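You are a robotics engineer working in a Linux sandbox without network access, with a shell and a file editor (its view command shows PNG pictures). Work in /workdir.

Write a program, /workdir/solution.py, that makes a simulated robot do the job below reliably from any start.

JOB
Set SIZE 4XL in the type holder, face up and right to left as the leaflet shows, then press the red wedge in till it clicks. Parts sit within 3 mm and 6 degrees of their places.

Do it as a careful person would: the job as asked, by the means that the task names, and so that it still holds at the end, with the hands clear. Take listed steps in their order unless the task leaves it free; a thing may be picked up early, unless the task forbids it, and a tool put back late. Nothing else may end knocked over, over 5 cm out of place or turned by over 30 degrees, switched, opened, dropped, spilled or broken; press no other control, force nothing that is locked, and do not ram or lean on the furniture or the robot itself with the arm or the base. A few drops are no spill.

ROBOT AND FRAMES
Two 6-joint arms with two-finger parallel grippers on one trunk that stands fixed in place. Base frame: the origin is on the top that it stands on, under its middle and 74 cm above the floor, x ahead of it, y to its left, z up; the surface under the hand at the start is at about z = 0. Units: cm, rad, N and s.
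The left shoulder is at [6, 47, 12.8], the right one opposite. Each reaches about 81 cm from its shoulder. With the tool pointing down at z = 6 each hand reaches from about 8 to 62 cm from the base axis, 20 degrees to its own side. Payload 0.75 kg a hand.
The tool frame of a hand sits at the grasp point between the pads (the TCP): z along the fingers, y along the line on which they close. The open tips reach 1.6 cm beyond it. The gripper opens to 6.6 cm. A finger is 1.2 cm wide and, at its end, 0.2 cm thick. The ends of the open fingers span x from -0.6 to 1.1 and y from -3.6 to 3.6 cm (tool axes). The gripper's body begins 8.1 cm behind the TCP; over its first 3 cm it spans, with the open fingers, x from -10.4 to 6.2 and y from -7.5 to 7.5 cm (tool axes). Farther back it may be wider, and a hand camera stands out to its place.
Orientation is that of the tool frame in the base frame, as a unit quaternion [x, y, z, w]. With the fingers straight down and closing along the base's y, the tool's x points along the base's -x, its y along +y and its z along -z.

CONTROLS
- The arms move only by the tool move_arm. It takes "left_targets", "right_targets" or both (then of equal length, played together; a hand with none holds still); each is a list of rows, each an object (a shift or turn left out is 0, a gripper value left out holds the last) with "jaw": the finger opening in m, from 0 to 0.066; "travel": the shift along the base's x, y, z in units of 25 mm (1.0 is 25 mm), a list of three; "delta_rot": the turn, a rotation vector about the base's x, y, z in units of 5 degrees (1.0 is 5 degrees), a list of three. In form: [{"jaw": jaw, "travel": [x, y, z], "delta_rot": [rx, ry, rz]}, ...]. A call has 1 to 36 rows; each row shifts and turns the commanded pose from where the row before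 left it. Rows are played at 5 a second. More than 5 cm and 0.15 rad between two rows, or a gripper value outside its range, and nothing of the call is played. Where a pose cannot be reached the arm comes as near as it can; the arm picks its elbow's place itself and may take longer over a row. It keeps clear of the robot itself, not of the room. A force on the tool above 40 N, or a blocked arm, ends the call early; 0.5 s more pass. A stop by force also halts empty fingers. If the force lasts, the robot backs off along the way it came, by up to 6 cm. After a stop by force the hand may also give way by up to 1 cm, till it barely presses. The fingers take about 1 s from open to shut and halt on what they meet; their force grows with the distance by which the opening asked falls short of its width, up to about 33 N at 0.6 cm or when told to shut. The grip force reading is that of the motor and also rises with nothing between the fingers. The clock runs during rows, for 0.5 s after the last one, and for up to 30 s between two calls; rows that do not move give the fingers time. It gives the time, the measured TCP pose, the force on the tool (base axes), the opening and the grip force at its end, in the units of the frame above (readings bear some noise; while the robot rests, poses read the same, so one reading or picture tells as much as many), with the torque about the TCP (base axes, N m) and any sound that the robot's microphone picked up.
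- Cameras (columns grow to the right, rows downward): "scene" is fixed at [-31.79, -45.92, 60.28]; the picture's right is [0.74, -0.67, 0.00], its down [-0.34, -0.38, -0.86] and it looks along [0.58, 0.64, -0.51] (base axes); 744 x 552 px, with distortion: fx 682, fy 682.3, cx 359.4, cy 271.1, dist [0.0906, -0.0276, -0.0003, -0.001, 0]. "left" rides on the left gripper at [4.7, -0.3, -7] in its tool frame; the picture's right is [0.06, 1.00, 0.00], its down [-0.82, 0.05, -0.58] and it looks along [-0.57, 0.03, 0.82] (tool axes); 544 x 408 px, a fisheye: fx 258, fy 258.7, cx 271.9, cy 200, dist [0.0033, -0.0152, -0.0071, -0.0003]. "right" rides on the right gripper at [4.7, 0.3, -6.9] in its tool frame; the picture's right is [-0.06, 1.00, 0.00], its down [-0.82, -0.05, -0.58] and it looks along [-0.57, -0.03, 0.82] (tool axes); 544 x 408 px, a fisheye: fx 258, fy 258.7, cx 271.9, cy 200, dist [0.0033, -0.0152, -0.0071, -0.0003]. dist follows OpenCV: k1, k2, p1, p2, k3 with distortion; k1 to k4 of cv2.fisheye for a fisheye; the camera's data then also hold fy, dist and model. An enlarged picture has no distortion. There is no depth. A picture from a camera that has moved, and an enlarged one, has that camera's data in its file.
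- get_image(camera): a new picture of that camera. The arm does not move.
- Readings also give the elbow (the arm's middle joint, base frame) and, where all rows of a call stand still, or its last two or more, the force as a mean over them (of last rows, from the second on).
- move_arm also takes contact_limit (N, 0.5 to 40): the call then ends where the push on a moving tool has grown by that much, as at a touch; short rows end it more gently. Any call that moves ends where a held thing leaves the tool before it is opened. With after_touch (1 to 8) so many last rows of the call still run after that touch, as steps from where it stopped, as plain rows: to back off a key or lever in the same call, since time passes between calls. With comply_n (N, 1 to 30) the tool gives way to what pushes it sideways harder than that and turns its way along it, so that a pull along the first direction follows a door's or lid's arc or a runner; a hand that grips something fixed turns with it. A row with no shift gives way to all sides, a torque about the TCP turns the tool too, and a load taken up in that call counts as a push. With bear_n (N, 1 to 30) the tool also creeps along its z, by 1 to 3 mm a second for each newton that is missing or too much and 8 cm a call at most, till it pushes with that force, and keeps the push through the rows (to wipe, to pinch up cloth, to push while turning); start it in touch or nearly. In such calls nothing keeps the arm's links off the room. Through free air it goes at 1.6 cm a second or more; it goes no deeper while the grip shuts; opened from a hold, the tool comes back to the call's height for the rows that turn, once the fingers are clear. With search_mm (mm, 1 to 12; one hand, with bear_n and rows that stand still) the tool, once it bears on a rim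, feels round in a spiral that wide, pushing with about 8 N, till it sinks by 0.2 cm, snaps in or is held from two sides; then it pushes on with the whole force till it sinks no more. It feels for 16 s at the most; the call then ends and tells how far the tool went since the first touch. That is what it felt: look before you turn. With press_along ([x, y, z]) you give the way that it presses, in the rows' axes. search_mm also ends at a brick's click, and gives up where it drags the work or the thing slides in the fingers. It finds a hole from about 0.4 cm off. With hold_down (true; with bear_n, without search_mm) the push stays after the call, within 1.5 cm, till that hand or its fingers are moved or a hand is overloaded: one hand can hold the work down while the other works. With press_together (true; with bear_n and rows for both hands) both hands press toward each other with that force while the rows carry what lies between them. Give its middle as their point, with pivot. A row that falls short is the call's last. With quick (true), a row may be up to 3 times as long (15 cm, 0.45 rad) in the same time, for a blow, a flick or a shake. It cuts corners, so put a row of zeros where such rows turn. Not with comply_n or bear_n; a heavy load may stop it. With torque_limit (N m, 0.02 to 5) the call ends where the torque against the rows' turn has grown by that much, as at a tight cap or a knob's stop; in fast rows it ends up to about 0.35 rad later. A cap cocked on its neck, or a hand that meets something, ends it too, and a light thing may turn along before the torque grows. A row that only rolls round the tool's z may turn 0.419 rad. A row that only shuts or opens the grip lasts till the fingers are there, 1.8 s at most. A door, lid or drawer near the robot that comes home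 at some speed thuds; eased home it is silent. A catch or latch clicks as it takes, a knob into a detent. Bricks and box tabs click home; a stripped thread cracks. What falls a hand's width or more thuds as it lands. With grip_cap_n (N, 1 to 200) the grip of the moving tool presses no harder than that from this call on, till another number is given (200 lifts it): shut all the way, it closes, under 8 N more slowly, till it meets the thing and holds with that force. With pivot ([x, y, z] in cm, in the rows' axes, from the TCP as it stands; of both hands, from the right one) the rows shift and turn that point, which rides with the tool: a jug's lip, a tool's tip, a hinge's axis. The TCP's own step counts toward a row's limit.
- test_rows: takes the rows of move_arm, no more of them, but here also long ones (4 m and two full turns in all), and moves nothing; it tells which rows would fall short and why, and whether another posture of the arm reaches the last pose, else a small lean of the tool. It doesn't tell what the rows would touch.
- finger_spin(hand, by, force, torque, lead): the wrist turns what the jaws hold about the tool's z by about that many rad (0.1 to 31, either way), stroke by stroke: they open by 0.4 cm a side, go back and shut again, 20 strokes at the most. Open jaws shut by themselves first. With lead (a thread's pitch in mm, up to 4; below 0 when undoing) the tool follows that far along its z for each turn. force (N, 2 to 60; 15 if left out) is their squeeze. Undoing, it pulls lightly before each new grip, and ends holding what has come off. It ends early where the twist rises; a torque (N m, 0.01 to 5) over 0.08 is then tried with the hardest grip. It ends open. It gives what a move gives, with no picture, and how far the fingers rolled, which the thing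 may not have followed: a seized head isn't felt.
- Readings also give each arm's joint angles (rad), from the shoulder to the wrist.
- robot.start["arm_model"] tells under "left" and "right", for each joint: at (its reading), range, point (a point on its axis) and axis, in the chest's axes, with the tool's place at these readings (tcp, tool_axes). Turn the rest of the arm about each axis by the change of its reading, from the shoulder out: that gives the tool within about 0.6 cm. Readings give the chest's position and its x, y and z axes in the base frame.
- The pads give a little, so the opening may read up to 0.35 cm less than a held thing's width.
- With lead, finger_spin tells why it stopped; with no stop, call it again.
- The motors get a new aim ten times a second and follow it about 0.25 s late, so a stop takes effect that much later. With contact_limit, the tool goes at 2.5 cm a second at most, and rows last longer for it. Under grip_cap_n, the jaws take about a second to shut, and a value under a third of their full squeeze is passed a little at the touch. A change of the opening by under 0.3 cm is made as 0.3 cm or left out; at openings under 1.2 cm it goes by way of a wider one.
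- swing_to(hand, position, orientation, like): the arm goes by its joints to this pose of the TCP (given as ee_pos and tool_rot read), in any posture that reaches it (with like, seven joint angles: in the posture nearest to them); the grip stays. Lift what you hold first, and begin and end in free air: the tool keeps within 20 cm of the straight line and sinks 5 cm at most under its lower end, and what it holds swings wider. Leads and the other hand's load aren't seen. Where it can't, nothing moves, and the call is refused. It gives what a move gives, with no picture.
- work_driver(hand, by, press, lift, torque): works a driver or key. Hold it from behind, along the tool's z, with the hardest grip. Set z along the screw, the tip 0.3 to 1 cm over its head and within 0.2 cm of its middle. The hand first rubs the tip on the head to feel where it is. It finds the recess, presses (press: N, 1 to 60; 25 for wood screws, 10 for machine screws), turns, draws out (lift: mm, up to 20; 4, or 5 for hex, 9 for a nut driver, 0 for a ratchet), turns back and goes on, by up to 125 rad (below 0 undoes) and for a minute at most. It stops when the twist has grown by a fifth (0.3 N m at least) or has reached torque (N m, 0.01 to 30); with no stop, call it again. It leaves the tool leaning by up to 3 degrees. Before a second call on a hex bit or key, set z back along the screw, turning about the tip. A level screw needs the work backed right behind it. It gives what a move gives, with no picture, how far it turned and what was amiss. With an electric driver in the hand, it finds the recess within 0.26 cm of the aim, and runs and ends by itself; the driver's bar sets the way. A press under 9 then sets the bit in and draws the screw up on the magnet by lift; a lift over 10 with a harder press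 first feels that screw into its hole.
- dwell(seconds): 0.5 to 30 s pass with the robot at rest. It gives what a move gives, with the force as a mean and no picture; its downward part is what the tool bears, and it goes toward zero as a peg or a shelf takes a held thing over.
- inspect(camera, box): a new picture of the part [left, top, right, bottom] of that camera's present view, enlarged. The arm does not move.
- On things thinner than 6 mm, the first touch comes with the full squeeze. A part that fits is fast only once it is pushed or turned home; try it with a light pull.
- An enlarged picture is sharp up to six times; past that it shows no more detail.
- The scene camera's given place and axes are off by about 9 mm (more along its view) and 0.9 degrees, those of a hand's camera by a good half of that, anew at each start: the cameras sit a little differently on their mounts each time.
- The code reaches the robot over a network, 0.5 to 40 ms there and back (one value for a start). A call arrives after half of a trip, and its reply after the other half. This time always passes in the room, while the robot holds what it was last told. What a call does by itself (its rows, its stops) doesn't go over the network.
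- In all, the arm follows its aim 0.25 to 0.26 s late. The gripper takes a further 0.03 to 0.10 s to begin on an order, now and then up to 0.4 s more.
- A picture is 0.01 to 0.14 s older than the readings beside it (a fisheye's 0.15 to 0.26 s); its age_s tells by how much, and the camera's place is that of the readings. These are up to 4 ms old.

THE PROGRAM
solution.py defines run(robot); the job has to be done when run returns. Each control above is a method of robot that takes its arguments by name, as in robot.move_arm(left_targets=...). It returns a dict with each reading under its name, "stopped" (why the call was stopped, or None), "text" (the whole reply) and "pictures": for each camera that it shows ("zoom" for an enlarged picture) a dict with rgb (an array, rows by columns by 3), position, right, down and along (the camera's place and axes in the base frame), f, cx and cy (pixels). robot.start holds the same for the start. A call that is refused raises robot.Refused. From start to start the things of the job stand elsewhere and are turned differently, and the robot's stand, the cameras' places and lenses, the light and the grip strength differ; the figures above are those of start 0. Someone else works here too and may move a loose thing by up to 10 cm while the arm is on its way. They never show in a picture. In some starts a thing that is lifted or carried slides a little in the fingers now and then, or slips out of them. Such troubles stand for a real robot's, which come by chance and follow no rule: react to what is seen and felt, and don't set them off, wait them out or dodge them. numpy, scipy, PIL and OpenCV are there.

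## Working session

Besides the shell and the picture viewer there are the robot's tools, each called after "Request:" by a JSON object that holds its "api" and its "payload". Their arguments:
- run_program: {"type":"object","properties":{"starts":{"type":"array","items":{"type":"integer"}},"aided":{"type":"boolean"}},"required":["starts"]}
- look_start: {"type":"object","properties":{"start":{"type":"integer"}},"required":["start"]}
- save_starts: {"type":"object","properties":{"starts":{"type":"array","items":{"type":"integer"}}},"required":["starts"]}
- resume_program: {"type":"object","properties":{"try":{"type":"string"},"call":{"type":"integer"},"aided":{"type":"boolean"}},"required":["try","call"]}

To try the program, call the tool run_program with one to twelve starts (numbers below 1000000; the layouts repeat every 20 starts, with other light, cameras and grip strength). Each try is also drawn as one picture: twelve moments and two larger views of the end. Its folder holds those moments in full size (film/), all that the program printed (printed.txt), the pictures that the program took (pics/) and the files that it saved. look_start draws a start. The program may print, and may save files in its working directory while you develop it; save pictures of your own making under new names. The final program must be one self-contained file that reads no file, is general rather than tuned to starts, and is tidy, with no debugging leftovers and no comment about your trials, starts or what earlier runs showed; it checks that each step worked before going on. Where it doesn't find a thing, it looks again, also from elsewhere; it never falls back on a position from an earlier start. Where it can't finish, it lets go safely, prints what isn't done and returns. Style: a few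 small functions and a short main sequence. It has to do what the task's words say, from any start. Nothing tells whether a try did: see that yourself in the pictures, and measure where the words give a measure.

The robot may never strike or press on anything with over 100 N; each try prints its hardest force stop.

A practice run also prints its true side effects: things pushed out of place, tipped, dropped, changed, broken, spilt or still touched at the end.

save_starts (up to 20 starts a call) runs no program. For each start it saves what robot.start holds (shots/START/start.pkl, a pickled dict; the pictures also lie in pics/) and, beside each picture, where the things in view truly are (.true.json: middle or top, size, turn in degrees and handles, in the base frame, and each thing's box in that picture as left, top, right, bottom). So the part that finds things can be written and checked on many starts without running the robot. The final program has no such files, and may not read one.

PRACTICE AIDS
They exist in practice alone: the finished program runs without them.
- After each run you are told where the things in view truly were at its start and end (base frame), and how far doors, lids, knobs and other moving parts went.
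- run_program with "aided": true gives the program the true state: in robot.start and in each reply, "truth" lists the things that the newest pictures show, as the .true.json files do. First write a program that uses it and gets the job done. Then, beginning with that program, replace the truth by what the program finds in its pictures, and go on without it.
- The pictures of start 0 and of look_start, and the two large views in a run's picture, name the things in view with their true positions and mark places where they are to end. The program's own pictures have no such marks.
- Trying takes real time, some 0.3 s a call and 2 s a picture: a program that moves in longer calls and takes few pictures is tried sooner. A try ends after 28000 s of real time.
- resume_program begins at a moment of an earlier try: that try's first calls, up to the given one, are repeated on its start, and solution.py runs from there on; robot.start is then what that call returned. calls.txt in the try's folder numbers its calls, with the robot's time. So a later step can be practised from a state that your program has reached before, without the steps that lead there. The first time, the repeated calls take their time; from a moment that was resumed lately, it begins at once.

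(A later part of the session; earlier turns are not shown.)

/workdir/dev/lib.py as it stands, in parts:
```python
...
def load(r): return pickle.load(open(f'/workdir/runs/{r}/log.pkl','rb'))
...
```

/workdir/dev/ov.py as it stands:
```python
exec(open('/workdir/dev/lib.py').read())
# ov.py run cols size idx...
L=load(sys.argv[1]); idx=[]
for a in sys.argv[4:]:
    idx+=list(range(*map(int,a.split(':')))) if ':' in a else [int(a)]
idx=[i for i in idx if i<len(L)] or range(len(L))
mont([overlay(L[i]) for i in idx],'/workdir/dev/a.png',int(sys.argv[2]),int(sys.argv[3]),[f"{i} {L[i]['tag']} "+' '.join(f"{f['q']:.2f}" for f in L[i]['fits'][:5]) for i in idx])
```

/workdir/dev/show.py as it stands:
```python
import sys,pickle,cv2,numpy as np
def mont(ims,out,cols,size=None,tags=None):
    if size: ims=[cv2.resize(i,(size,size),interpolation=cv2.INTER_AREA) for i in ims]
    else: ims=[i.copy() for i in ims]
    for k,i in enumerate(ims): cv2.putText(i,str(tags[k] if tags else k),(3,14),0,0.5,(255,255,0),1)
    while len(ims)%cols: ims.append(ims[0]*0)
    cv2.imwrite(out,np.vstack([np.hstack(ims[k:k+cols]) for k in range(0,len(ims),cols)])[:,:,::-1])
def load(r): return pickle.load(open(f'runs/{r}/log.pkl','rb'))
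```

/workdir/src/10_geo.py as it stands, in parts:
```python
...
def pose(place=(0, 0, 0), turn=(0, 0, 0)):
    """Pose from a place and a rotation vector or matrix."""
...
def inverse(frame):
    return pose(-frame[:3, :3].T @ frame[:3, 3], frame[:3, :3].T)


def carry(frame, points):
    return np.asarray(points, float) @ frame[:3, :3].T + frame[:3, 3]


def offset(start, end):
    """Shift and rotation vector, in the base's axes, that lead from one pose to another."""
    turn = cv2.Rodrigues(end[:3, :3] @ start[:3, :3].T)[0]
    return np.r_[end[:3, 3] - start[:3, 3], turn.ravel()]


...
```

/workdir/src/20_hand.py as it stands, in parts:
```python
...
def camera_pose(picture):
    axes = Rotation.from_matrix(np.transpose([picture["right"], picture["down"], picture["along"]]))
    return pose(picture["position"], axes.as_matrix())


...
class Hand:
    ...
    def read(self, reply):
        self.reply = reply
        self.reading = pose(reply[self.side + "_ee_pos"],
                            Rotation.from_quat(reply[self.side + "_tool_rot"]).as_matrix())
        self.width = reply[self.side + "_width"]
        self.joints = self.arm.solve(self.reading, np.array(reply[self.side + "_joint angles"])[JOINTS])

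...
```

Request:
{"api": "run_program", "payload": {"starts": [0]}}

```text
start 0: the program ran to its end; ended at 1908 s after 1280 calls; force stops 1, the hardest at 40 N; side effects: none; picture: runs/018_start0/film.png
truly, at the start (base frame, cm): letter s type middle [33.0, -24.3, 1.2], turned -104.0 degrees; letter i type middle [42.0, 26.6, 1.2], turned -101.0 degrees; letter z type middle [18.9, -9.3, 1.2], turned 29.0 degrees; letter e type middle [39.5, 36.1, 1.2], turned 9.0 degrees; blank type middle [39.4, 30.0, 1.0], turned 103.0 degrees; figure four type middle [37.5, -11.5, 1.2], turned 95.0 degrees; letter x type middle [17.9, 35.4, 2.4], turned -108.0 degrees; letter l type middle [28.7, -14.0, 1.2], turned -75.0 degrees; locking wedge middle [15.7, 9.7, 2.0], turned -42.0 degrees; letter t type middle [32.5, -8.3, 2.4], turned -90.0 degrees; type stick middle [32.5, -12.5, 0.9], turned -90.0 degrees; type stick middle [23.0, -12.5, 0.9], turned -90.0 degrees; type stick middle [32.5, 30.5, 0.9], turned -90.0 degrees; sample label middle [39.0, 9.0, 0.1], turned -87.0 degrees; letter m type middle [16.6, 31.4, 2.4], turned -108.0 degrees; type stick middle [16.6, 31.4, 0.9], turned -108.0 degrees
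truly, at the end (base frame, cm): letter s type middle [28.5, 4.1, 5.8], turned -90.0 degrees; letter i type middle [28.5, 5.1, 5.8], turned 90.0 degrees; letter z type middle [28.5, 6.1, 5.8], turned -90.0 degrees; letter e type middle [28.5, 7.3, 5.8], turned -90.0 degrees; blank type middle [28.5, 8.3, 5.6], turned 90.0 degrees; figure four type middle [28.5, 9.5, 5.8], turned -90.0 degrees; letter x type middle [28.5, 10.9, 5.8], turned 90.0 degrees; letter l type middle [28.5, 12.2, 5.8], turned -90.0 degrees; locking wedge middle [28.5, 13.7, 6.6], turned -90.0 degrees; letter m type middle [16.6, 31.4, 2.4], turned -108.0 degrees; press ram middle [32.0, -44.8, 5.8], turned -90.0 degrees; type stick middle [16.6, 31.4, 0.9], turned -108.0 degrees; edge guide middle [22.2, -43.0, 1.0], turned 0.0 degrees; type stick middle [32.5, 30.5, 0.9], turned -90.0 degrees; parts block middle [32.0, -44.8, 1.8], turned -90.0 degrees; pivot pin middle [32.0, -49.3, 2.8], turned -90.0 degrees
.01 -0.09  0.03]    blank 1.0 [-0.08 -0.1   0.  ]    4 0.94 [-0.06 -0.14 -0.02]    X 0.94 [-0.06 -0.06  0.07]
L right steps 1 tip [-0.1   0.18  1.9 ] z [ 0.01  0.01 -1.  ] cam 1.0 t 963.6
L left steps 0 tip [0.11 0.13 1.14] z [-0.01 -0.17 -0.98] cam 1.0 t 1055.9
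   brink [-0.07 -0.01 -0.1 ]
   floor [ 0.01 -0.02  0.19]
   slide [-0.01 -0.33 -0.19] [0.0, 0.1, 2.0]
   slide [-0.02 -0.04  0.02] [-2.2, 3.0, 0.3]
    S 0.83 [ 0.04  0.15 -0.08]    I 0.83 [-0.02 -0.03  0.15]    Z 0.8 [-0.03  0.07 -0.  ]    E 0.79 [-0.   -0.09  0.09]    blank 0.92 [-0.03 -0.11  0.07]    4 0.94 [-0.05 -0.16  0.06]    X 0.95 [-0.05 -0.11  0.06]    L 1.0 [-0.06  0.06 -0.08]
wedge left steps 0 tip [-0.03  0.1   1.51] z [ 0.01  0.01 -1.  ] cam 1.0 t 1144.8
wedge: it could not be lined up with the slot
wedge left steps 0 tip [-0.06 -0.23  1.48] z [-0.01 -0.01 -1.  ] cam -1.0 t 1187.2
   brink [ 0.19 -0.13  1.21]
wedge: it could not be lined up with the slot
wedge left steps 0 tip [-0.12 -0.15  1.51] z [-0. -0. -1.] cam -1.0 t 1256.7
wedge: the holder does not show clearly
wedge left steps 1 tip [-0.13  0.    1.5 ] z [-0.02 -0.   -1.  ] cam -0.0 t 1289.1
wedge: the fingers could not be brought over it
wedge: the fingers could not be brought over it
wedge: the fingers could not be brought over it
wedge: the fingers could not be brought over it
wedge: the fingers could not be brought over it
wedge: the fingers could not be brought over it
wedge: the fingers could not be brought over it
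wedge left steps 0 tip [0.08 0.12 1.37] z [-0.01  0.   -1.  ] cam 1.0 t 1871.6
   brink [-0.07  0.04 -0.22]
   floor [-0.01 -0.1   0.29]
press 10 [28.73 13.98  7.61] {} -52.8, 42.01]
left joints allow a turn about the tool's z of: [2.269, -3.665]
chest position: [0.0, 0.0, 12.8]
chest axes: [[1.0, 0.0, 0.0001], [0.0, 1.0, 0.0001], [-0.0001, -0.0001, 1.0]]
heard: snap
press 20 [28.72 13.97  7.59] {} ow: [-1.01, -52.8, 42.01]
left joints allow a turn about the tool's z of: [2.269, -3.665]
chest position: [0.0, 0.0, 12.8]
chest axes: [[1.0, 0.0, 0.0002], [0.0, 1.0, 0.0001], [-0.0002, -0.0001, 1.0]]
press 30 [28.71 13.91  7.47] {} ow: [-1.01, -52.8, 42.01]
left joints allow a turn about the tool's z of: [2.269, -3.665]
chest position: [0.0, 0.0, 12.8]
chest axes: [[1.0, 0.0, 0.0003], [0.0, 1.0, 0.0001], [-0.0003, -0.0001, 1.0]]
wedge: a move was stopped: stopped in row 1 (left hand): the force on the tool passed its limit at 40 N (the readings are from after the stop); the commanded pose is now the measured one
```

```bash
cd /workdir; export OMP_NUM_THREADS=1; cut -c1-230 runs/018_start0/printed.txt | head -62; cat > dev/ls.py <<'E'
exec(open('/workdir/dev/lib.py').read())
L=load(sys.argv[1]); a,b=(map(float,sys.argv[2:4]) if len(sys.argv)>2 else (0,1e9))
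print(' | '.join(f"{i} {e['side'][0]} {e['tag'][:7]} t{e['clock']:.0f} "+','.join(f"{f['q']*100:.0f}" for f in e['fits'][-3:]) for i,e in enumerate(L) if a<=e['clock']<=b))
E
python dev/ls.py 018_start0 1100 1420
```

```text
S: it is not where it was
S right steps 0 tip [ 0.02 -0.07  1.24] z [ 0.    0.18 -0.98] cam -1.0 t 127.3
   brink [ 0.   -0.07  0.11]
   floor [ 0.05  0.04 -0.02]
   slide [-0.05 -0.39  0.02] [1.2, 0.6, 1.5]
   slide [-0.05 -0.13  0.06] [5.5, 11.3, 0.1]
   slide [-0.04 -0.13  0.06] [5.4, 12.0, -1.4]
   slide [-0.05 -0.13  0.05] [6.9, 16.0, -2.9]
   slide [-0.05 -0.13  0.04] [6.5, 16.5, -2.7]
   slide [-0.05 -0.13  0.03] [7.6, 19.8, -2.9]
    S 0.98 [-0.03 -0.   -0.  ]
I left steps 0 tip [-0.02 -0.02  1.38] z [-0.   -0.34 -0.94] cam 1.0 t 206.5
   brink [ 0.05  0.04 -0.09]
   floor [ 0.01 -0.09  0.79]
   brink [ 0.05  0.09 -0.06]
   floor [0.02 0.02 0.78]
   brink [-0.1   0.14 -0.03]
   brink [ 0.18 -0.22  1.2 ]
   brink [ 0.05  0.11 -0.08]
   floor [-0.01  0.03  0.59]
   brink [-0.13  0.03  0.08]
I: it would not go into the slot
I left steps 0 tip [ 0.08 -0.1   1.43] z [-0.01 -0.35 -0.94] cam 1.0 t 324.7
   brink [-0.1   0.03  0.01]
   brink [-0.04  0.18  0.04]
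   floor [-0.01 -0.08  0.75]
   brink [ 0.09 -0.02  0.14]
   brink [ 0.06 -0.02  0.13]
   floor [ 0.01 -0.04  0.7 ]
   brink [0.07 0.04 0.04]
   floor [0.01 0.01 0.7 ]
   brink [-0.07 -0.01  0.12]
   floor [-0.04 -0.01  0.86]
I: it would not go into the slot
I left steps 0 tip [ 0.07 -0.09  1.42] z [-0.01 -0.35 -0.94] cam 1.0 t 410.5
   brink [0.   0.   0.01]
   floor [-0.05  0.05  0.11]
   slide [ 0.05 -0.4  -0.11] [0.6, 0.4, 1.0]
   slide [ 0.06 -0.18  0.11] [-2.6, 4.1, 0.2]
   slide [0.06 0.   0.01] [-1.4, 3.8, -0.2]
    S 0.98 [ 0.01 -0.01 -0.  ]    I 0.67 [0.04 0.01 0.17]
Z right steps 0 tip [0.17 0.36 1.16] z [ 0.    0.17 -0.99] cam -1.0 t 467.6
   brink [-0.07  0.63  1.15]
   brink [0.01 0.04 1.06]
   brink [0.09 0.12 1.26]
   brink [-0.07 -0.17  1.08]
   brink [ 0.   -0.29  0.98]
   brink [0.   0.23 0.94]
Z: it would not go into the slot
Z right steps 0 tip [0.02 0.46 1.13] z [ 0.    0.17 -0.98] cam -1.0 t 575.1
   brink [-0.02 -0.14 -0.27]
   floor [-0.01  0.    0.49]
   brink [-0.03 -0.05 -0.27]
   floor [-0.06 -0.06  0.07]
   slide [ 0.06 -0.29 -0.07] [-1.4, -2.6, 0.4]
   slide [ 0.07 -0.14  0.11] [4.6, 10.2, -0.5]
   slide [ 0.06 -0.07  0.1 ] [5.1, 12.2, -0.6]
   slide [ 0.06 -0.07  0.1 ] [6.1, 14.7, -1.0]
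   slide [ 0.06 -0.07  0.08] [6.1, 15.7, -1.0]
   slide [ 0.06 -0.05  0.07] [6.5, 16.5, -1.9]
    S 0.89 [ 0.   -0.02 -0.05]    I 0.69 [-0.03  0.13  0.18]    Z 0.99 [-0.01 -0.02 -0.05]
E left steps 0 tip [-0.11  0.14  1.19] z [ 0. -0. -1.] cam -1.0 t 640.2
196 l measure t1105 72,88 | 197 l measure t1119 90,83 | 198 l measure t1121 77,86 | 199 l measure t1128 85,94 | 200 l measure t1135 79,79 | 201 l measure t1140 69,70 | 202 l measure t1145 75,72 | 203 l sight_h t1151 90,93 | 204 l sight_h t1153 84 | 205 l sight_h t1156 83 | 206 l measure t1156 69,75 | 207 l sight_h t1164 77 | 208 l measure t1164 73,71 | 209 l sight_h t1171 95 | 210 l measure t1171 73,70 | 211 l sight_h t1177 94 | 212 l measure t1177 75,68 | 213 l sight_h t1183 96 | 214 l measure t1183 79,69 | 215 l measure t1187 83,67 | 216 l sight_h t1201 98,100 | 217 l sight_h t1204 81 | 218 l sight_h t1206 93 | 219 l measure t1206 78,76 | 220 l sight_h t1213 93 | 221 l measure t1213 81,80 | 222 l sight_h t1222 95 | 223 l measure t1222 75,89 | 224 l sight_h t1237 89 | 225 l measure t1237 83,83 | 226 l sight_h t1243 76 | 227 l measure t1243 68,75 | 228 l sight_h t1250 84 | 229 l measure t1250 74,69 | 230 l sight_h t1252 87 | 231 l measure t1252 71,73 | 232 l measure t1257 69,62 | 233 l sight_h t1269 87,88 | 234 l sight_h t1272 82 | 235 l sight_h t1278 81 | 236 l measure t1278 73,77 | 237 l sight_h t1284 46 | 238 l measure t1289 80,74 | 239 l look t1292  | 240 l measure t1297 70,81 | 241 l look t1317 91,94,91 | 242 l measure t1320 84,90 | 243 l measure t1329 71,88 | 244 l measure t1337 89,79 | 245 l measure t1341 76,77 | 246 l measure t1356 63,80 | 247 l measure t1365 82,86 | 248 l measure t1374 73,87 | 249 l measure t1382 84,83 | 250 l look t1392 87,87,75 | 251 l measure t1403 84,89 | 252 l measure t1411 80,93
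```

```bash
cd /workdir; export OMP_NUM_THREADS=1; cut -c1-200 runs/018_start0/printed.txt | sed -n 63,100p; python dev/ls.py 018_start0 90 260;  python dev/ls.py 018_start0 460 500
```

```text
E: it could not be lined up with the slot
E left steps 0 tip [-0.03  0.09  1.22] z [-0.01 -0.   -1.  ] cam -1.0 t 687.9
   brink [-0.09 -0.   -0.09]
   brink [0.02 0.04 0.16]
   floor [0.04 0.11 0.06]
   slide [-0.04 -0.46 -0.06] [1.4, -0.7, 7.5]
   slide [-0.06 -0.13 -0.08] [-2.7, 4.6, 1.4]
   slide [-0.05 -0.02 -0.07] [-1.7, 4.7, 1.2]
    S 0.87 [-0.03 -0.03 -0.05]    I 0.97 [-0.04 -0.01 -0.02]    Z 0.91 [-0.05 -0.01 -0.  ]    E 0.75 [-0.03 -0.09 -0.04]
blank left steps 0 tip [0.   0.11 1.44] z [-0.    0.02 -1.  ] cam -1.0 t 731.5
   brink [-0.05  0.14 -0.09]
   floor [-0.05 -0.06  0.14]
   slide [ 0.05 -0.29 -0.14] [-0.1, 0.8, 1.5]
   slide [ 0.02 -0.13  0.07] [-2.0, 4.9, -0.5]
   slide [ 0.01 -0.09  0.06] [-2.4, 5.8, 1.2]
   slide [ 0.01 -0.05  0.11] [-3.0, 8.1, 0.7]
    S 0.98 [ 0.05 -0.04 -0.06]    I 0.85 [ 0.02 -0.01 -0.06]    Z 0.89 [ 0.02 -0.02 -0.09]    E 0.79 [ 0.05 -0.04 -0.05]    blank 0.99 [ 0.02 -0.04 -0.08]
4 right steps 0 tip [0.1  0.41 1.24] z [ 0.01  0.33 -0.94] cam -1.0 t 796.9
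   brink [-0.07 -0.09 -0.15]
   floor [ 0.02 -0.03  0.23]
   slide [-0.02 -0.32 -0.23] [0.2, 1.8, 2.6]
   slide [ 0.03 -0.08  0.12] [5.3, 10.6, 0.7]
   slide [ 0.03 -0.06  0.12] [3.8, 10.2, -0.3]
   slide [ 0.03 -0.05  0.12] [3.5, 10.6, 0.1]
   slide [ 0.02 -0.01  0.1 ] [5.8, 13.5, 0.2]
    S 0.9 [-0.   -0.06 -0.09]    I 0.92 [-0.01 -0.04 -0.12]    Z 0.99 [-0.01 -0.06 -0.12]    E 0.81 [ 0.01 -0.07 -0.12]    blank 1.0 [ 0.02 -0.08 -0.09]    4 0.88 [-0.03 -0.13 -0.05]
X left steps 0 tip [-0.    0.12  1.38] z [ 0.01 -0.01 -1.  ] cam 1.0 t 885.5
   brink [-0.1   0.12 -0.12]
   brink [0.1  0.05 0.06]
   brink [-0.06 -0.06  0.  ]
   floor [ 0.02 -0.1   0.03]
   slide [-0.02 -0.25 -0.03] [0.9, 0.0, 3.5]
   slide [-0.04 -0.1  -0.04] [-2.0, 5.0, 2.2]
   slide [-0.04 -0.09 -0.04] [-1.7, 3.6, 2.2]
   slide [-0.04  0.07 -0.04] [-1.6, 5.2, 2.6]
    S 0.85 [-0.03 -0.1  -0.06]    I 0.94 [-0.03 -0.09  0.01]    Z 0.92 [-0.04 -0.1   0.02]    E 0.87 [-0.01 -0.09  0.03]    blank 1.0 [-0.08 -0.1   0.  ]    4 0.94 [-0.06 -0.14 -0.02]    X 0.94 [-0.06
L right steps 1 tip [-0.1   0.18  1.9 ] z [ 0.01  0.01 -1.  ] cam 1.0 t 963.6
L left steps 0 tip [0.11 0.13 1.14] z [-0.01 -0.17 -0.98] cam 1.0 t 1055.9
16 l look t93  | 17 r look t101 79,91 | 18 r measure t108 6,7 | 19 r look t116 98,92 | 20 r measure t120 93,78 | 21 r measure t123 88,71 | 22 r measure t127 81,73 | 23 r sight_h t133 89,92 | 24 r sight_h t136 80 | 25 r sight_h t140 83 | 26 r measure t140 79,73 | 27 r sight_h t155 92,88,98 | 28 l look t166 99 | 29 l measure t177 88 | 30 l measure t193 100 | 31 l measure t202 93 | 32 l measure t206 99 | 33 l sight_h t218 97,99 | 34 l sight_h t222 86 | 35 l sight_h t236 85 | 36 l measure t236 98 | 37 l sight_h t245 82 | 38 l measure t245 97 | 39 l sight_h t254 83 | 40 l measure t254 99
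78 r measure t463 89 | 79 r measure t468 98 | 80 r sight_h t475 89,90 | 81 r sight_h t478 89 | 82 r sight_h t482 74 | 83 r measure t482 77 | 84 r sight_h t484 77 | 85 r measure t484 82 | 86 r sight_h t487 76 | 87 r measure t487 71 | 88 r sight_h t493 80 | 89 r measure t493 76
```

```bash
cd /workdir; export OMP_NUM_THREADS=1; cat > /tmp/c.py <<'E'
exec(open('/workdir/dev/lib.py').read())
L=load('018_start0')
for side in('right','left'):
    D=[(i,inverse(e['reading'])@camera_pose(e['pic'])) for i,e in enumerate(L) if e['side']==side]
    A=np.array([offset(D[0][1],d) for i,d in D]); print(side,A.std(0)*[1,1,1,1000,1000,1000],np.abs(A-np.median(A,0)).max(0)*[1,1,1,1000,1000,1000])
for i in (22,26,32,36,38,40,79,83,85,87,89):
    e=L[i]; f=e['fits'][0]['frame']; h=inverse(e['tool'])@f
    print(i,e['side'],e['width'],'top in tool',carry(h,(0,0,2.08)),'foot',h[:3,3],'x',h[:3,0].round(3),'age',e['pic'].get('age_s'))
E
python /tmp/c.py; python dev/ov.py 018_start0 4 400 17 18 19 0 32 35 36 38 79 82 83 87
```

```text
right [0.07 0.05 0.02 1.55 1.31 0.88] [0.22 0.14 0.08 3.96 3.87 2.4 ]
left [0.04 0.04 0.02 1.84 1.82 0.84] [0.12 0.1  0.05 4.49 4.36 2.01]
22 right 1.68 top in tool [-0.22  0.02  0.79] foot [0.15 0.03 2.84] x [-0.01 -1.    0.  ] age 0.217
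26 right 1.68 top in tool [-0.2   0.04  0.84] foot [0.17 0.04 2.88] x [-0.01 -1.    0.  ] age 0.234
32 left 1.68 top in tool [-0.21  0.02  0.94] foot [0.49 0.03 2.89] x [ 0.  1. -0.] age 0.211
36 left 1.68 top in tool [-0.2  -0.06  1.11] foot [ 0.57 -0.07  3.04] x [-0.01  1.    0.01] age 0.21
38 left 1.68 top in tool [-0.14 -0.08  0.96] foot [ 0.58 -0.06  2.91] x [-0.01  1.   -0.01] age 0.234
40 left 1.68 top in tool [-0.1  -0.08  0.94] foot [ 0.62 -0.06  2.9 ] x [-0.01  1.   -0.01] age 0.222
79 right 1.68 top in tool [0.2  0.16 0.64] foot [0.55 0.17 2.68] x [-0. -1.  0.] age 0.231
83 right 1.68 top in tool [0.3  0.04 0.59] foot [0.66 0.05 2.64] x [-0.01 -1.    0.01] age 0.241
85 right 1.68 top in tool [ 0.31 -0.    0.79] foot [ 0.7  -0.01  2.84] x [-0.01 -1.    0.  ] age 0.214
87 right 1.68 top in tool [0.25 0.02 0.68] foot [0.63 0.03 2.72] x [-0.01 -1.    0.01] age 0.233
89 right 1.68 top in tool [0.22 0.04 0.72] foot [0.62 0.06 2.76] x [-0.01 -1.    0.01] age 0.212
```

View /workdir/dev/a.png

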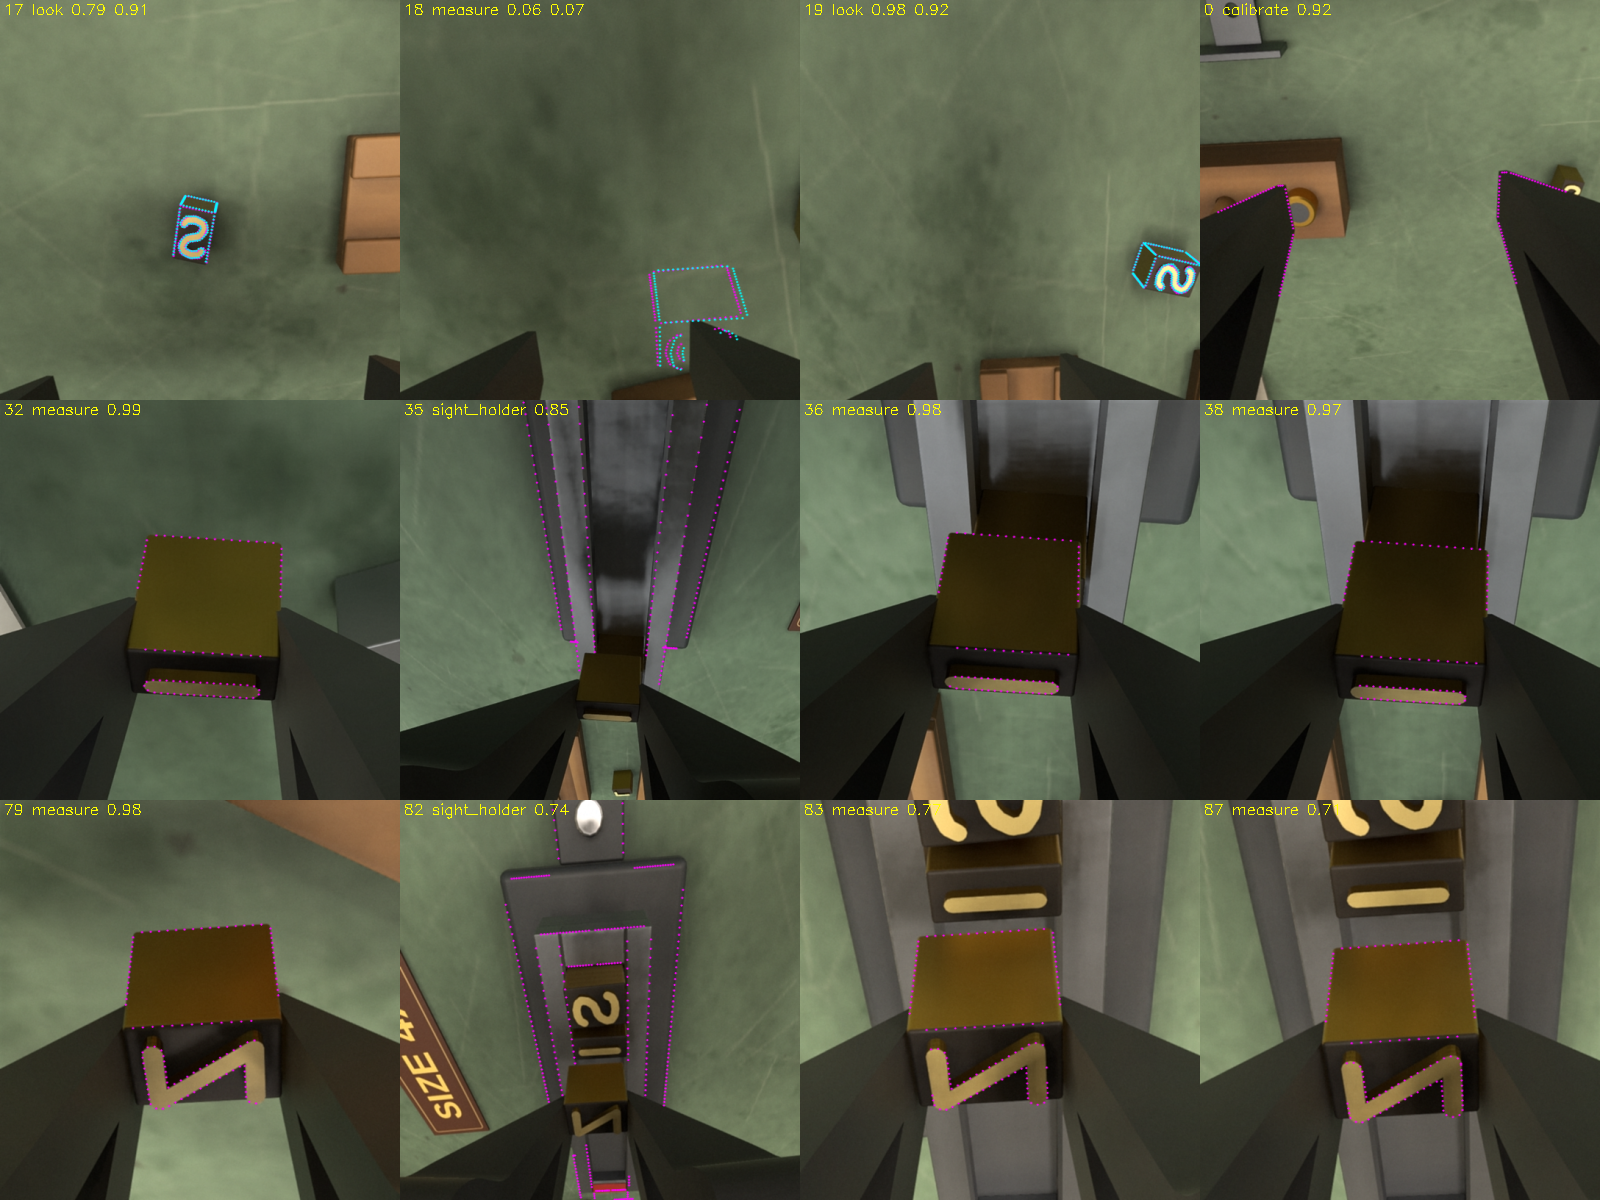

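```bash
cd /workdir; export OMP_NUM_THREADS=1; cat > /tmp/c.py <<'E'
exec(open('/workdir/dev/lib.py').read())
np.set_printoptions(precision=3)
L=load('018_start0')
for rng in (range(34,48),range(81,94)):
  e0=L[rng[0]]; side=e0['side']
  D=[inverse(e['reading'])@camera_pose(e['pic']) for e in L if e['side']==side]
  lens=pose(np.mean([d[:3,3] for d in D],0),Rotation.from_matrix([d[:3,:3] for d in D]).mean().as_matrix())
  for i in rng:
    e=L[i]; cam=camera_pose(e['pic']); rel=inverse(e['correction']@cam)@e['fits'][-1 if e['tag'][0]=='s' else 0]['frame']
    dev=offset(e['reading'],cam@inverse(lens))
    if e['tag'][0]=='s':
        p=(0,-3,5.4); print(i,'dev',dev[:3],(dev[3:]*1000).round(1),'holder via cam',carry(cam@rel,p),'via reading',carry(e['reading']@lens@rel,p),e['clock'])
    else: print(i,'dev',dev[:3],(dev[3:]*1000).round(1),'   part in tool',carry(lens@rel,(0,0,2)))
E
python /tmp/c.py; grep -n . runs/018_start0/calls.txt | sed -n 118,135p | cut -c1-150
```

```text
34 dev [-0.045  0.077  0.004] [ 0.8 -2.1  0.9] holder via cam [27.731  6.896  5.541] via reading [27.765  6.816  5.539] 221.6
35 dev [-0.021  0.049 -0.011] [ 2.2 -0.7  0. ] holder via cam [27.897  6.889  5.579] via reading [27.915  6.83   5.588] 236.5
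36 dev [-0.01   0.06  -0.021] [ 2.3 -0.6  0.2]    part in tool [ 0.495 -0.792  0.792]
37 dev [-0.026  0.04  -0.002] [ 1.4 -0.8 -0.1] holder via cam [27.834  6.808  5.578] via reading [27.855  6.761  5.58 ] 245.2
38 dev [-0.026  0.041 -0.003] [ 1.5 -0.8 -0. ]    part in tool [ 0.576 -0.788  0.653]
39 dev [-0.032  0.055 -0.015] [ 1.  -0.7 -1. ] holder via cam [27.839  6.806  5.601] via reading [27.867  6.746  5.616] 253.8
40 dev [-0.032  0.065 -0.015] [ 1.1 -0.6 -1. ]    part in tool [ 0.59  -0.789  0.627]
41 dev [-0.015  0.053 -0.004] [ 1.5 -1.7  0.8] holder via cam [27.858  6.794  5.596] via reading [27.866  6.734  5.6  ] 263.1
42 dev [-0.015  0.054 -0.004] [ 1.5 -1.6  0.9]    part in tool [ 0.594 -0.791  0.622]
43 dev [-0.038  0.062 -0.02 ] [ 1.3 -1.1 -1.3] holder via cam [27.842  6.771  5.625] via reading [27.873  6.702  5.645] 274.5
44 dev [-0.038  0.062 -0.02 ] [ 1.3 -1.  -1.2]    part in tool [ 0.583 -0.79   0.641]
45 dev [-0.026  0.059  0.012] [ 1.   0.2 -1.6] holder via cam [27.869  6.774  5.635] via reading [27.894  6.709  5.622] 282.5
46 dev [-0.026  0.059  0.001] [ 1.   0.2 -1.6]    part in tool [ 0.595 -0.789  0.62 ]
47 dev [-0.043  0.06   0.002] [-0.1 -3.1  0.2] holder via cam [27.838  6.775  5.633] via reading [27.866  6.716  5.634] 294.1
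81 dev [-0.024 -0.036  0.033] [-0.3 -1.5 -1.5] holder via cam [28.221  7.387  4.679] via reading [28.234  7.425  4.647] 478.0
82 dev [-0.004 -0.047  0.008] [-0.7 -1.8 -0.7] holder via cam [28.272  7.299  4.746] via reading [28.266  7.349  4.738] 482.3
83 dev [-0.004 -0.047  0.008] [-0.7 -1.8 -0.7]    part in tool [-0.144 -0.135  1.724]
84 dev [-0.006 -0.044 -0.019] [-0.2 -1.8 -0.4] holder via cam [28.228  7.328  4.626] via reading [28.223  7.373  4.644] 484.5
85 dev [ 0.037 -0.085 -0.102] [-2.3  0.   0.8]    part in tool [-0.2   -0.14   1.827]
86 dev [ 0.009 -0.054  0.01 ] [ 1.2 -1.1  0.9] holder via cam [28.273  7.194  4.544] via reading [28.258  7.241  4.534] 486.8
87 dev [ 0.008 -0.055  0.01 ] [ 1.1 -1.   0.9]    part in tool [-0.202 -0.144  1.813]
88 dev [-0.019 -0.035  0.013] [ 0.3 -1.1 -1. ] holder via cam [28.291  7.216  4.31 ] via reading [28.303  7.25   4.297] 493.3
89 dev [-0.02  -0.047  0.001] [ 0.  -0.9 -1. ]    part in tool [-0.226 -0.152  1.848]
90 dev [-0.014 -0.035  0.009] [ 1.1 -0.7 -1.1] holder via cam [28.238  7.204  4.588] via reading [28.249  7.232  4.578] 509.1
91 dev [-0.005 -0.046 -0.022] [ 0.9 -0.3 -1.3]    part in tool [-0.144 -0.135  1.731]
92 dev [-0.013 -0.034  0.016] [0.1 0.3 0.3] holder via cam [28.3    7.232  4.656] via reading [28.315  7.266  4.64 ] 513.6
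93 dev [-0.014 -0.034  0.006] [0.  0.3 0.4]    part in tool [-0.214 -0.15   1.827]
118:118 154.2 s move_arm
119:119 155.4 s move_arm
120:120 155.4 s inspect
121:121 156.9 s move_arm
122:122 158.0 s move_arm
123:123 161.9 s move_arm
124:124 164.6 s move_arm
125:125 165.5 s move_arm
126:126 165.5 s inspect
127:127 167.3 s move_arm
128:128 175.1 s move_arm
129:129 175.8 s move_arm
130:130 177.3 s move_arm
131:131 177.3 s inspect
132:132 179.2 s move_arm
133:133 186.9 s move_arm
134:134 191.7 s move_arm
135:135 193.2 s move_arm
```

```bash
cd /workdir && ls && wc -l src/*.py && cat src/10_geo.py src/20_hand.py
```

```text
dev
pics
runs
shots
solution.py
src
start0
   63 src/10_geo.py
  181 src/20_hand.py
  144 src/30_view.py
  138 src/40_parts.py
  142 src/45_spot.py
  239 src/50_plan.py
  234 src/60_work.py
 1141 total
"""Sets SIZE 4XL in the type holder and locks it with the red wedge.

Lengths are in cm, angles in rad unless named otherwise; poses are 4 x 4 matrices.
A part's frame sits at the middle of its foot: x is the letter's up, y runs along
the row, z is up. The holder's frame sits on the table under its middle.
The arms read their pose well only relative to nearby poses, so every fine move
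is planned from a picture that the same hand has just taken.
"""
import collections
import functools
import itertools

import cv2
import numpy as np
from scipy.spatial.transform import Rotation


# ---------------------------------------------------------------- geometry

def pose(place=(0, 0, 0), turn=(0, 0, 0)):
    """Pose from a place and a rotation vector or matrix."""
    turn = np.array(turn, float)
    result = np.eye(4)
    result[:3, :3] = turn if turn.ndim == 2 else cv2.Rodrigues(turn)[0]
    result[:3, 3] = place
    return result


def turned(x=0, y=0, z=0):
    """Pure rotation from a rotation vector in degrees."""
    return pose(turn=np.radians([x, y, z]))


def inverse(frame):
    return pose(-frame[:3, :3].T @ frame[:3, 3], frame[:3, :3].T)


def carry(frame, points):
    return np.asarray(points, float) @ frame[:3, :3].T + frame[:3, 3]


def offset(start, end):
    """Shift and rotation vector, in the base's axes, that lead from one pose to another."""
    turn = cv2.Rodrigues(end[:3, :3] @ start[:3, :3].T)[0]
    return np.r_[end[:3, 3] - start[:3, 3], turn.ravel()]


def raised(frame, height):
    return pose((0, 0, height)) @ frame


def tilt(frame):
    """The angle between a frame's z and the vertical, in degrees."""
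    return np.degrees(np.arccos(np.clip(frame[2, 2], -1, 1)))


def unit(vectors):
    return vectors / np.linalg.norm(vectors, axis=-1, keepdims=True)


class Trouble(Exception):
    """A step did not work."""


# ---------------------------------------------------------------- the arms

JOINTS = [0, 1, 3, 4, 5, 6]
FRICTION_PLAY = np.array([3, 13, 5, 1, 4, 2]) / 1000    # how far a joint trails its aim
BACK_OFF = np.array([12, 28, 24, 20, 22, 16]) / 1000    # enough to unstick each joint
STILL = {"travel": [0, 0, 0]}
DOWN = turned(y=180)


def camera_pose(picture):
    axes = Rotation.from_matrix(np.transpose([picture["right"], picture["down"], picture["along"]]))
    return pose(picture["position"], axes.as_matrix())


class Arm:
    """The geometry of one arm."""

    def __init__(self, model, chest, sign):
        self.sign = sign
        self.zero = np.array(model["at"])[JOINTS]
        self.limits = np.array(model["range"])[JOINTS]
        self.pivots = np.array(model["point"])[JOINTS] + chest
        self.axes = unit(np.array(model["axis"])[JOINTS])
        self.zero_tool = pose(model["tcp"] + chest, np.transpose(model["tool_axes"]))

    def forward(self, joints):
        """Tool pose and Jacobian."""
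        frame, axes, pivots = np.eye(4), [], []
        for axis, pivot, angle in zip(self.axes, self.pivots, joints - self.zero):
            axes.append(frame[:3, :3] @ axis)
            pivots.append(carry(frame, pivot))
            turn = cv2.Rodrigues(axis * angle)[0]
            frame = frame @ pose(pivot - turn @ pivot, turn)
        frame = frame @ self.zero_tool
        return frame, np.c_[np.cross(axes, frame[:3, 3] - np.array(pivots)), axes].T

    def solve(self, tool, joints):
        """The joint angles nearest to the given ones that give a tool pose, or come closest."""
        for _ in range(25):
            frame, jacobian = self.forward(joints)
            error = offset(frame, tool)
            if np.abs(error).max() < 1e-4:
                break
            step = np.linalg.solve(jacobian.T @ jacobian + 1e-6 * np.eye(6), jacobian.T @ error)
            joints = joints + step / max(1, np.abs(step).max() / 0.5)
        return joints

    def posture(self, tool, spare=1):
        """Elbow-up joint angles for a tool pose, or None if it is out of reach, with room to spare."""
        wrist = carry(tool, (0, 0, -20)) - self.pivots[1]
        if not 13 + 2 * spare < np.linalg.norm(wrist) < 60.3 - 1.6 * spare:
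            return None
        bearing = np.arctan2(wrist[1], wrist[0])
        roll = (np.arctan2(-tool[0, 1], tool[1, 1]) - bearing + np.pi) % (2 * np.pi) - np.pi
        joints = self.solve(tool, np.array([-self.sign * bearing, 0.2, 1.3, 0, 1.6, self.sign * roll]))
        joints[5] = (joints[5] + np.pi) % (2 * np.pi) - np.pi
        inside = np.minimum(joints - self.limits[:, 0], self.limits[:, 1] - joints).min() > 0.02 + 0.18 * spare
        reached = np.abs(offset(self.forward(joints)[0], tool)).max() < 0.01
        return joints if inside and reached and abs(joints[3]) < 1.5 - 0.2 * spare else None


class Hand:
    """A gripper with its camera and arm. tool is its reading, corrected by the tilt that the camera has seen."""

    def __init__(self, robot, side):
        self.robot, self.side = robot, side
        self.sign = 1 if side == "left" else -1
        self.arm = Arm(robot.start["arm_model"][side], np.array(robot.start["chest position"]), self.sign)
        self.play = np.zeros(6)
        self.skew = np.eye(3)      # from the orientation as read to the true one
        self.mount = np.eye(4)     # correction of the camera's place, in the tool frame
        self.held = None           # pose of the part that it holds, in the tool frame
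        self.read(robot.start)
        self.fisheye = robot.start["pictures"][side]
        self.lens = inverse(self.reading) @ camera_pose(self.fisheye)

    def read(self, reply):
        self.reply = reply
        self.reading = pose(reply[self.side + "_ee_pos"],
                            Rotation.from_quat(reply[self.side + "_tool_rot"]).as_matrix())
        self.width = reply[self.side + "_width"]
        self.joints = self.arm.solve(self.reading, np.array(reply[self.side + "_joint angles"])[JOINTS])

    @property
    def tool(self):
        return pose(self.reading[:3, 3], self.skew @ self.reading[:3, :3])

    def as_read(self, tool):
        return pose(tool[:3, 3], self.skew.T @ tool[:3, :3])

    def level(self, frame):
        """Learn the tilt from a thing that has just been seen and is known to be level. Returns its pose anew."""
        turn = pose(turn=np.cross(frame[:3, 2], (0, 0, 1)))[:3, :3]
        relative = inverse(self.tool) @ frame
        self.skew = turn @ self.skew
        return self.tool @ relative

    def play_rows(self, rows, **options):
        self.read(self.robot.move_arm(**{self.side + "_targets": rows}, **options))
        if self.reply["stopped"]:
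            self.play = np.zeros(6)
            raise Trouble("a move was stopped: " + str(self.reply["stopped"]))

    def follow(self, path):
        """Play a list of joint angles, with each joint's aim led by its friction."""
        joints = self.joints
        aim, rows = self.arm.forward(joints + self.play)[0], []
        for goal in path:
            self.play = np.clip(self.play + 4 * (goal - joints), -FRICTION_PLAY, FRICTION_PLAY)
            joints, last, aim = goal, aim, self.arm.forward(goal + self.play)[0]
            step = offset(last, aim)
            parts = int(max(np.linalg.norm(step[:3]) / 4.5, np.linalg.norm(step[3:]) / 0.14)) + 1
            rows += parts * [{"travel": list(step[:3] / 2.5 / parts), "delta_rot": list(np.degrees(step[3:]) / 5 / parts)}]
        rows.append(STILL)
        for first in range(0, len(rows), 36):
            self.play_rows(rows[first:first + 36])

    def move(self, tool, pace=2.5):
        """Move the TCP along a straight line, by about pace per row."""
        tool = self.as_read(tool)
        near = np.linalg.norm(offset(self.reading, tool) / [10, 10, 10, .3, .3, .3]) < 1
        goal = self.arm.solve(tool, self.joints) if near else self.arm.posture(tool, spare=0)
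        if goal is None:
            raise Trouble("a pose is out of reach")
        shift = tool[:3, 3] - self.reading[:3, 3]
        count = int(max(np.linalg.norm(shift) / pace, np.abs(goal - self.joints)[3:].sum() / 0.1)) + 1
        path = []
        for share in np.arange(1, count + 1) / count:
            joints = self.joints + share * (goal - self.joints)
            turn = self.arm.forward(joints)[0][:3, :3]
            path.append(self.arm.solve(pose(self.reading[:3, 3] + share * shift, turn), joints))
        self.follow(path)

    def shift(self, by, pace=2.5):
        self.move(pose(by) @ self.tool, pace)

    def settle(self, tool, within, tries=8):
        """Come to rest within the given distances (tool axes) of a pose in free air.

        Joints stick, so each try backs all of them off and comes in the same way,
        from above, with the aim corrected by the last miss.
        """
        jacobian = self.arm.forward(self.joints)[1]
        up = np.sign(np.linalg.solve(jacobian, [0, 0, 1, 0, 0, 0]))
        against = -np.sign(jacobian[:2, 0] @ jacobian[:2, 3])
        back = BACK_OFF * [1, up[1], up[2], against, up[4], 1]
        for attempt in range(tries):
            miss = offset(self.reading, self.as_read(tool))
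            miss[3:] *= np.abs(miss[3:]) > 0.008
            if attempt and (np.abs(miss[:3] @ tool[:3, :3]) < within).all() and np.abs(miss[3:]).max() < 0.02:
                return
            miss *= 1 if attempt < 2 else 0.75
            aim = pose(self.reading[:3, 3] + miss[:3], pose(turn=miss[3:])[:3, :3] @ self.reading[:3, :3])
            goal = self.arm.solve(aim, self.joints)
            self.follow([(self.joints + goal + back) / 2] + [goal + back * share for share in (1, 1, .75, .5, .25, 0)])

    def jaw(self, width):
        self.play_rows([{"jaw": width / 100}, STILL])

    def bear_down(self, force):
        """Creep down till the tool bears on something with about that force."""
        for _ in range(6):
            height = self.reading[2, 3]
            self.play_rows([STILL] * 15, bear_n=force, press_along=[0, 0, -1])
            if height - self.reading[2, 3] < 0.15:
                break
        self.play = np.zeros(6)

    def picture(self, point, radius):
        """An enlarged view of a ball round a point."""
        x, y, z = carry(inverse(self.tool @ self.mount @ self.lens), point)
        aside, f = np.hypot(x, y) + 1e-9, self.fisheye["f"]
        half = np.clip(f * np.arctan2(radius, np.hypot(aside, z)), 40, 170)
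        middle = f * np.arctan2(aside, z) * np.array([x, y]) / aside + [self.fisheye["cx"], self.fisheye["cy"]]
        middle = np.clip(middle, half, np.array(self.fisheye["rgb"].shape[1::-1]) - half)
        reply = self.robot.inspect(camera=self.side, box=[int(edge) for edge in (*middle - half, *middle + half)])
        view = View(reply["pictures"]["zoom"], self.tool @ self.mount @ inverse(self.reading))
        for side in (1, -1):
            view.hide(carry(self.tool, finger_corners(side, self.width, 5)))
        return view
```

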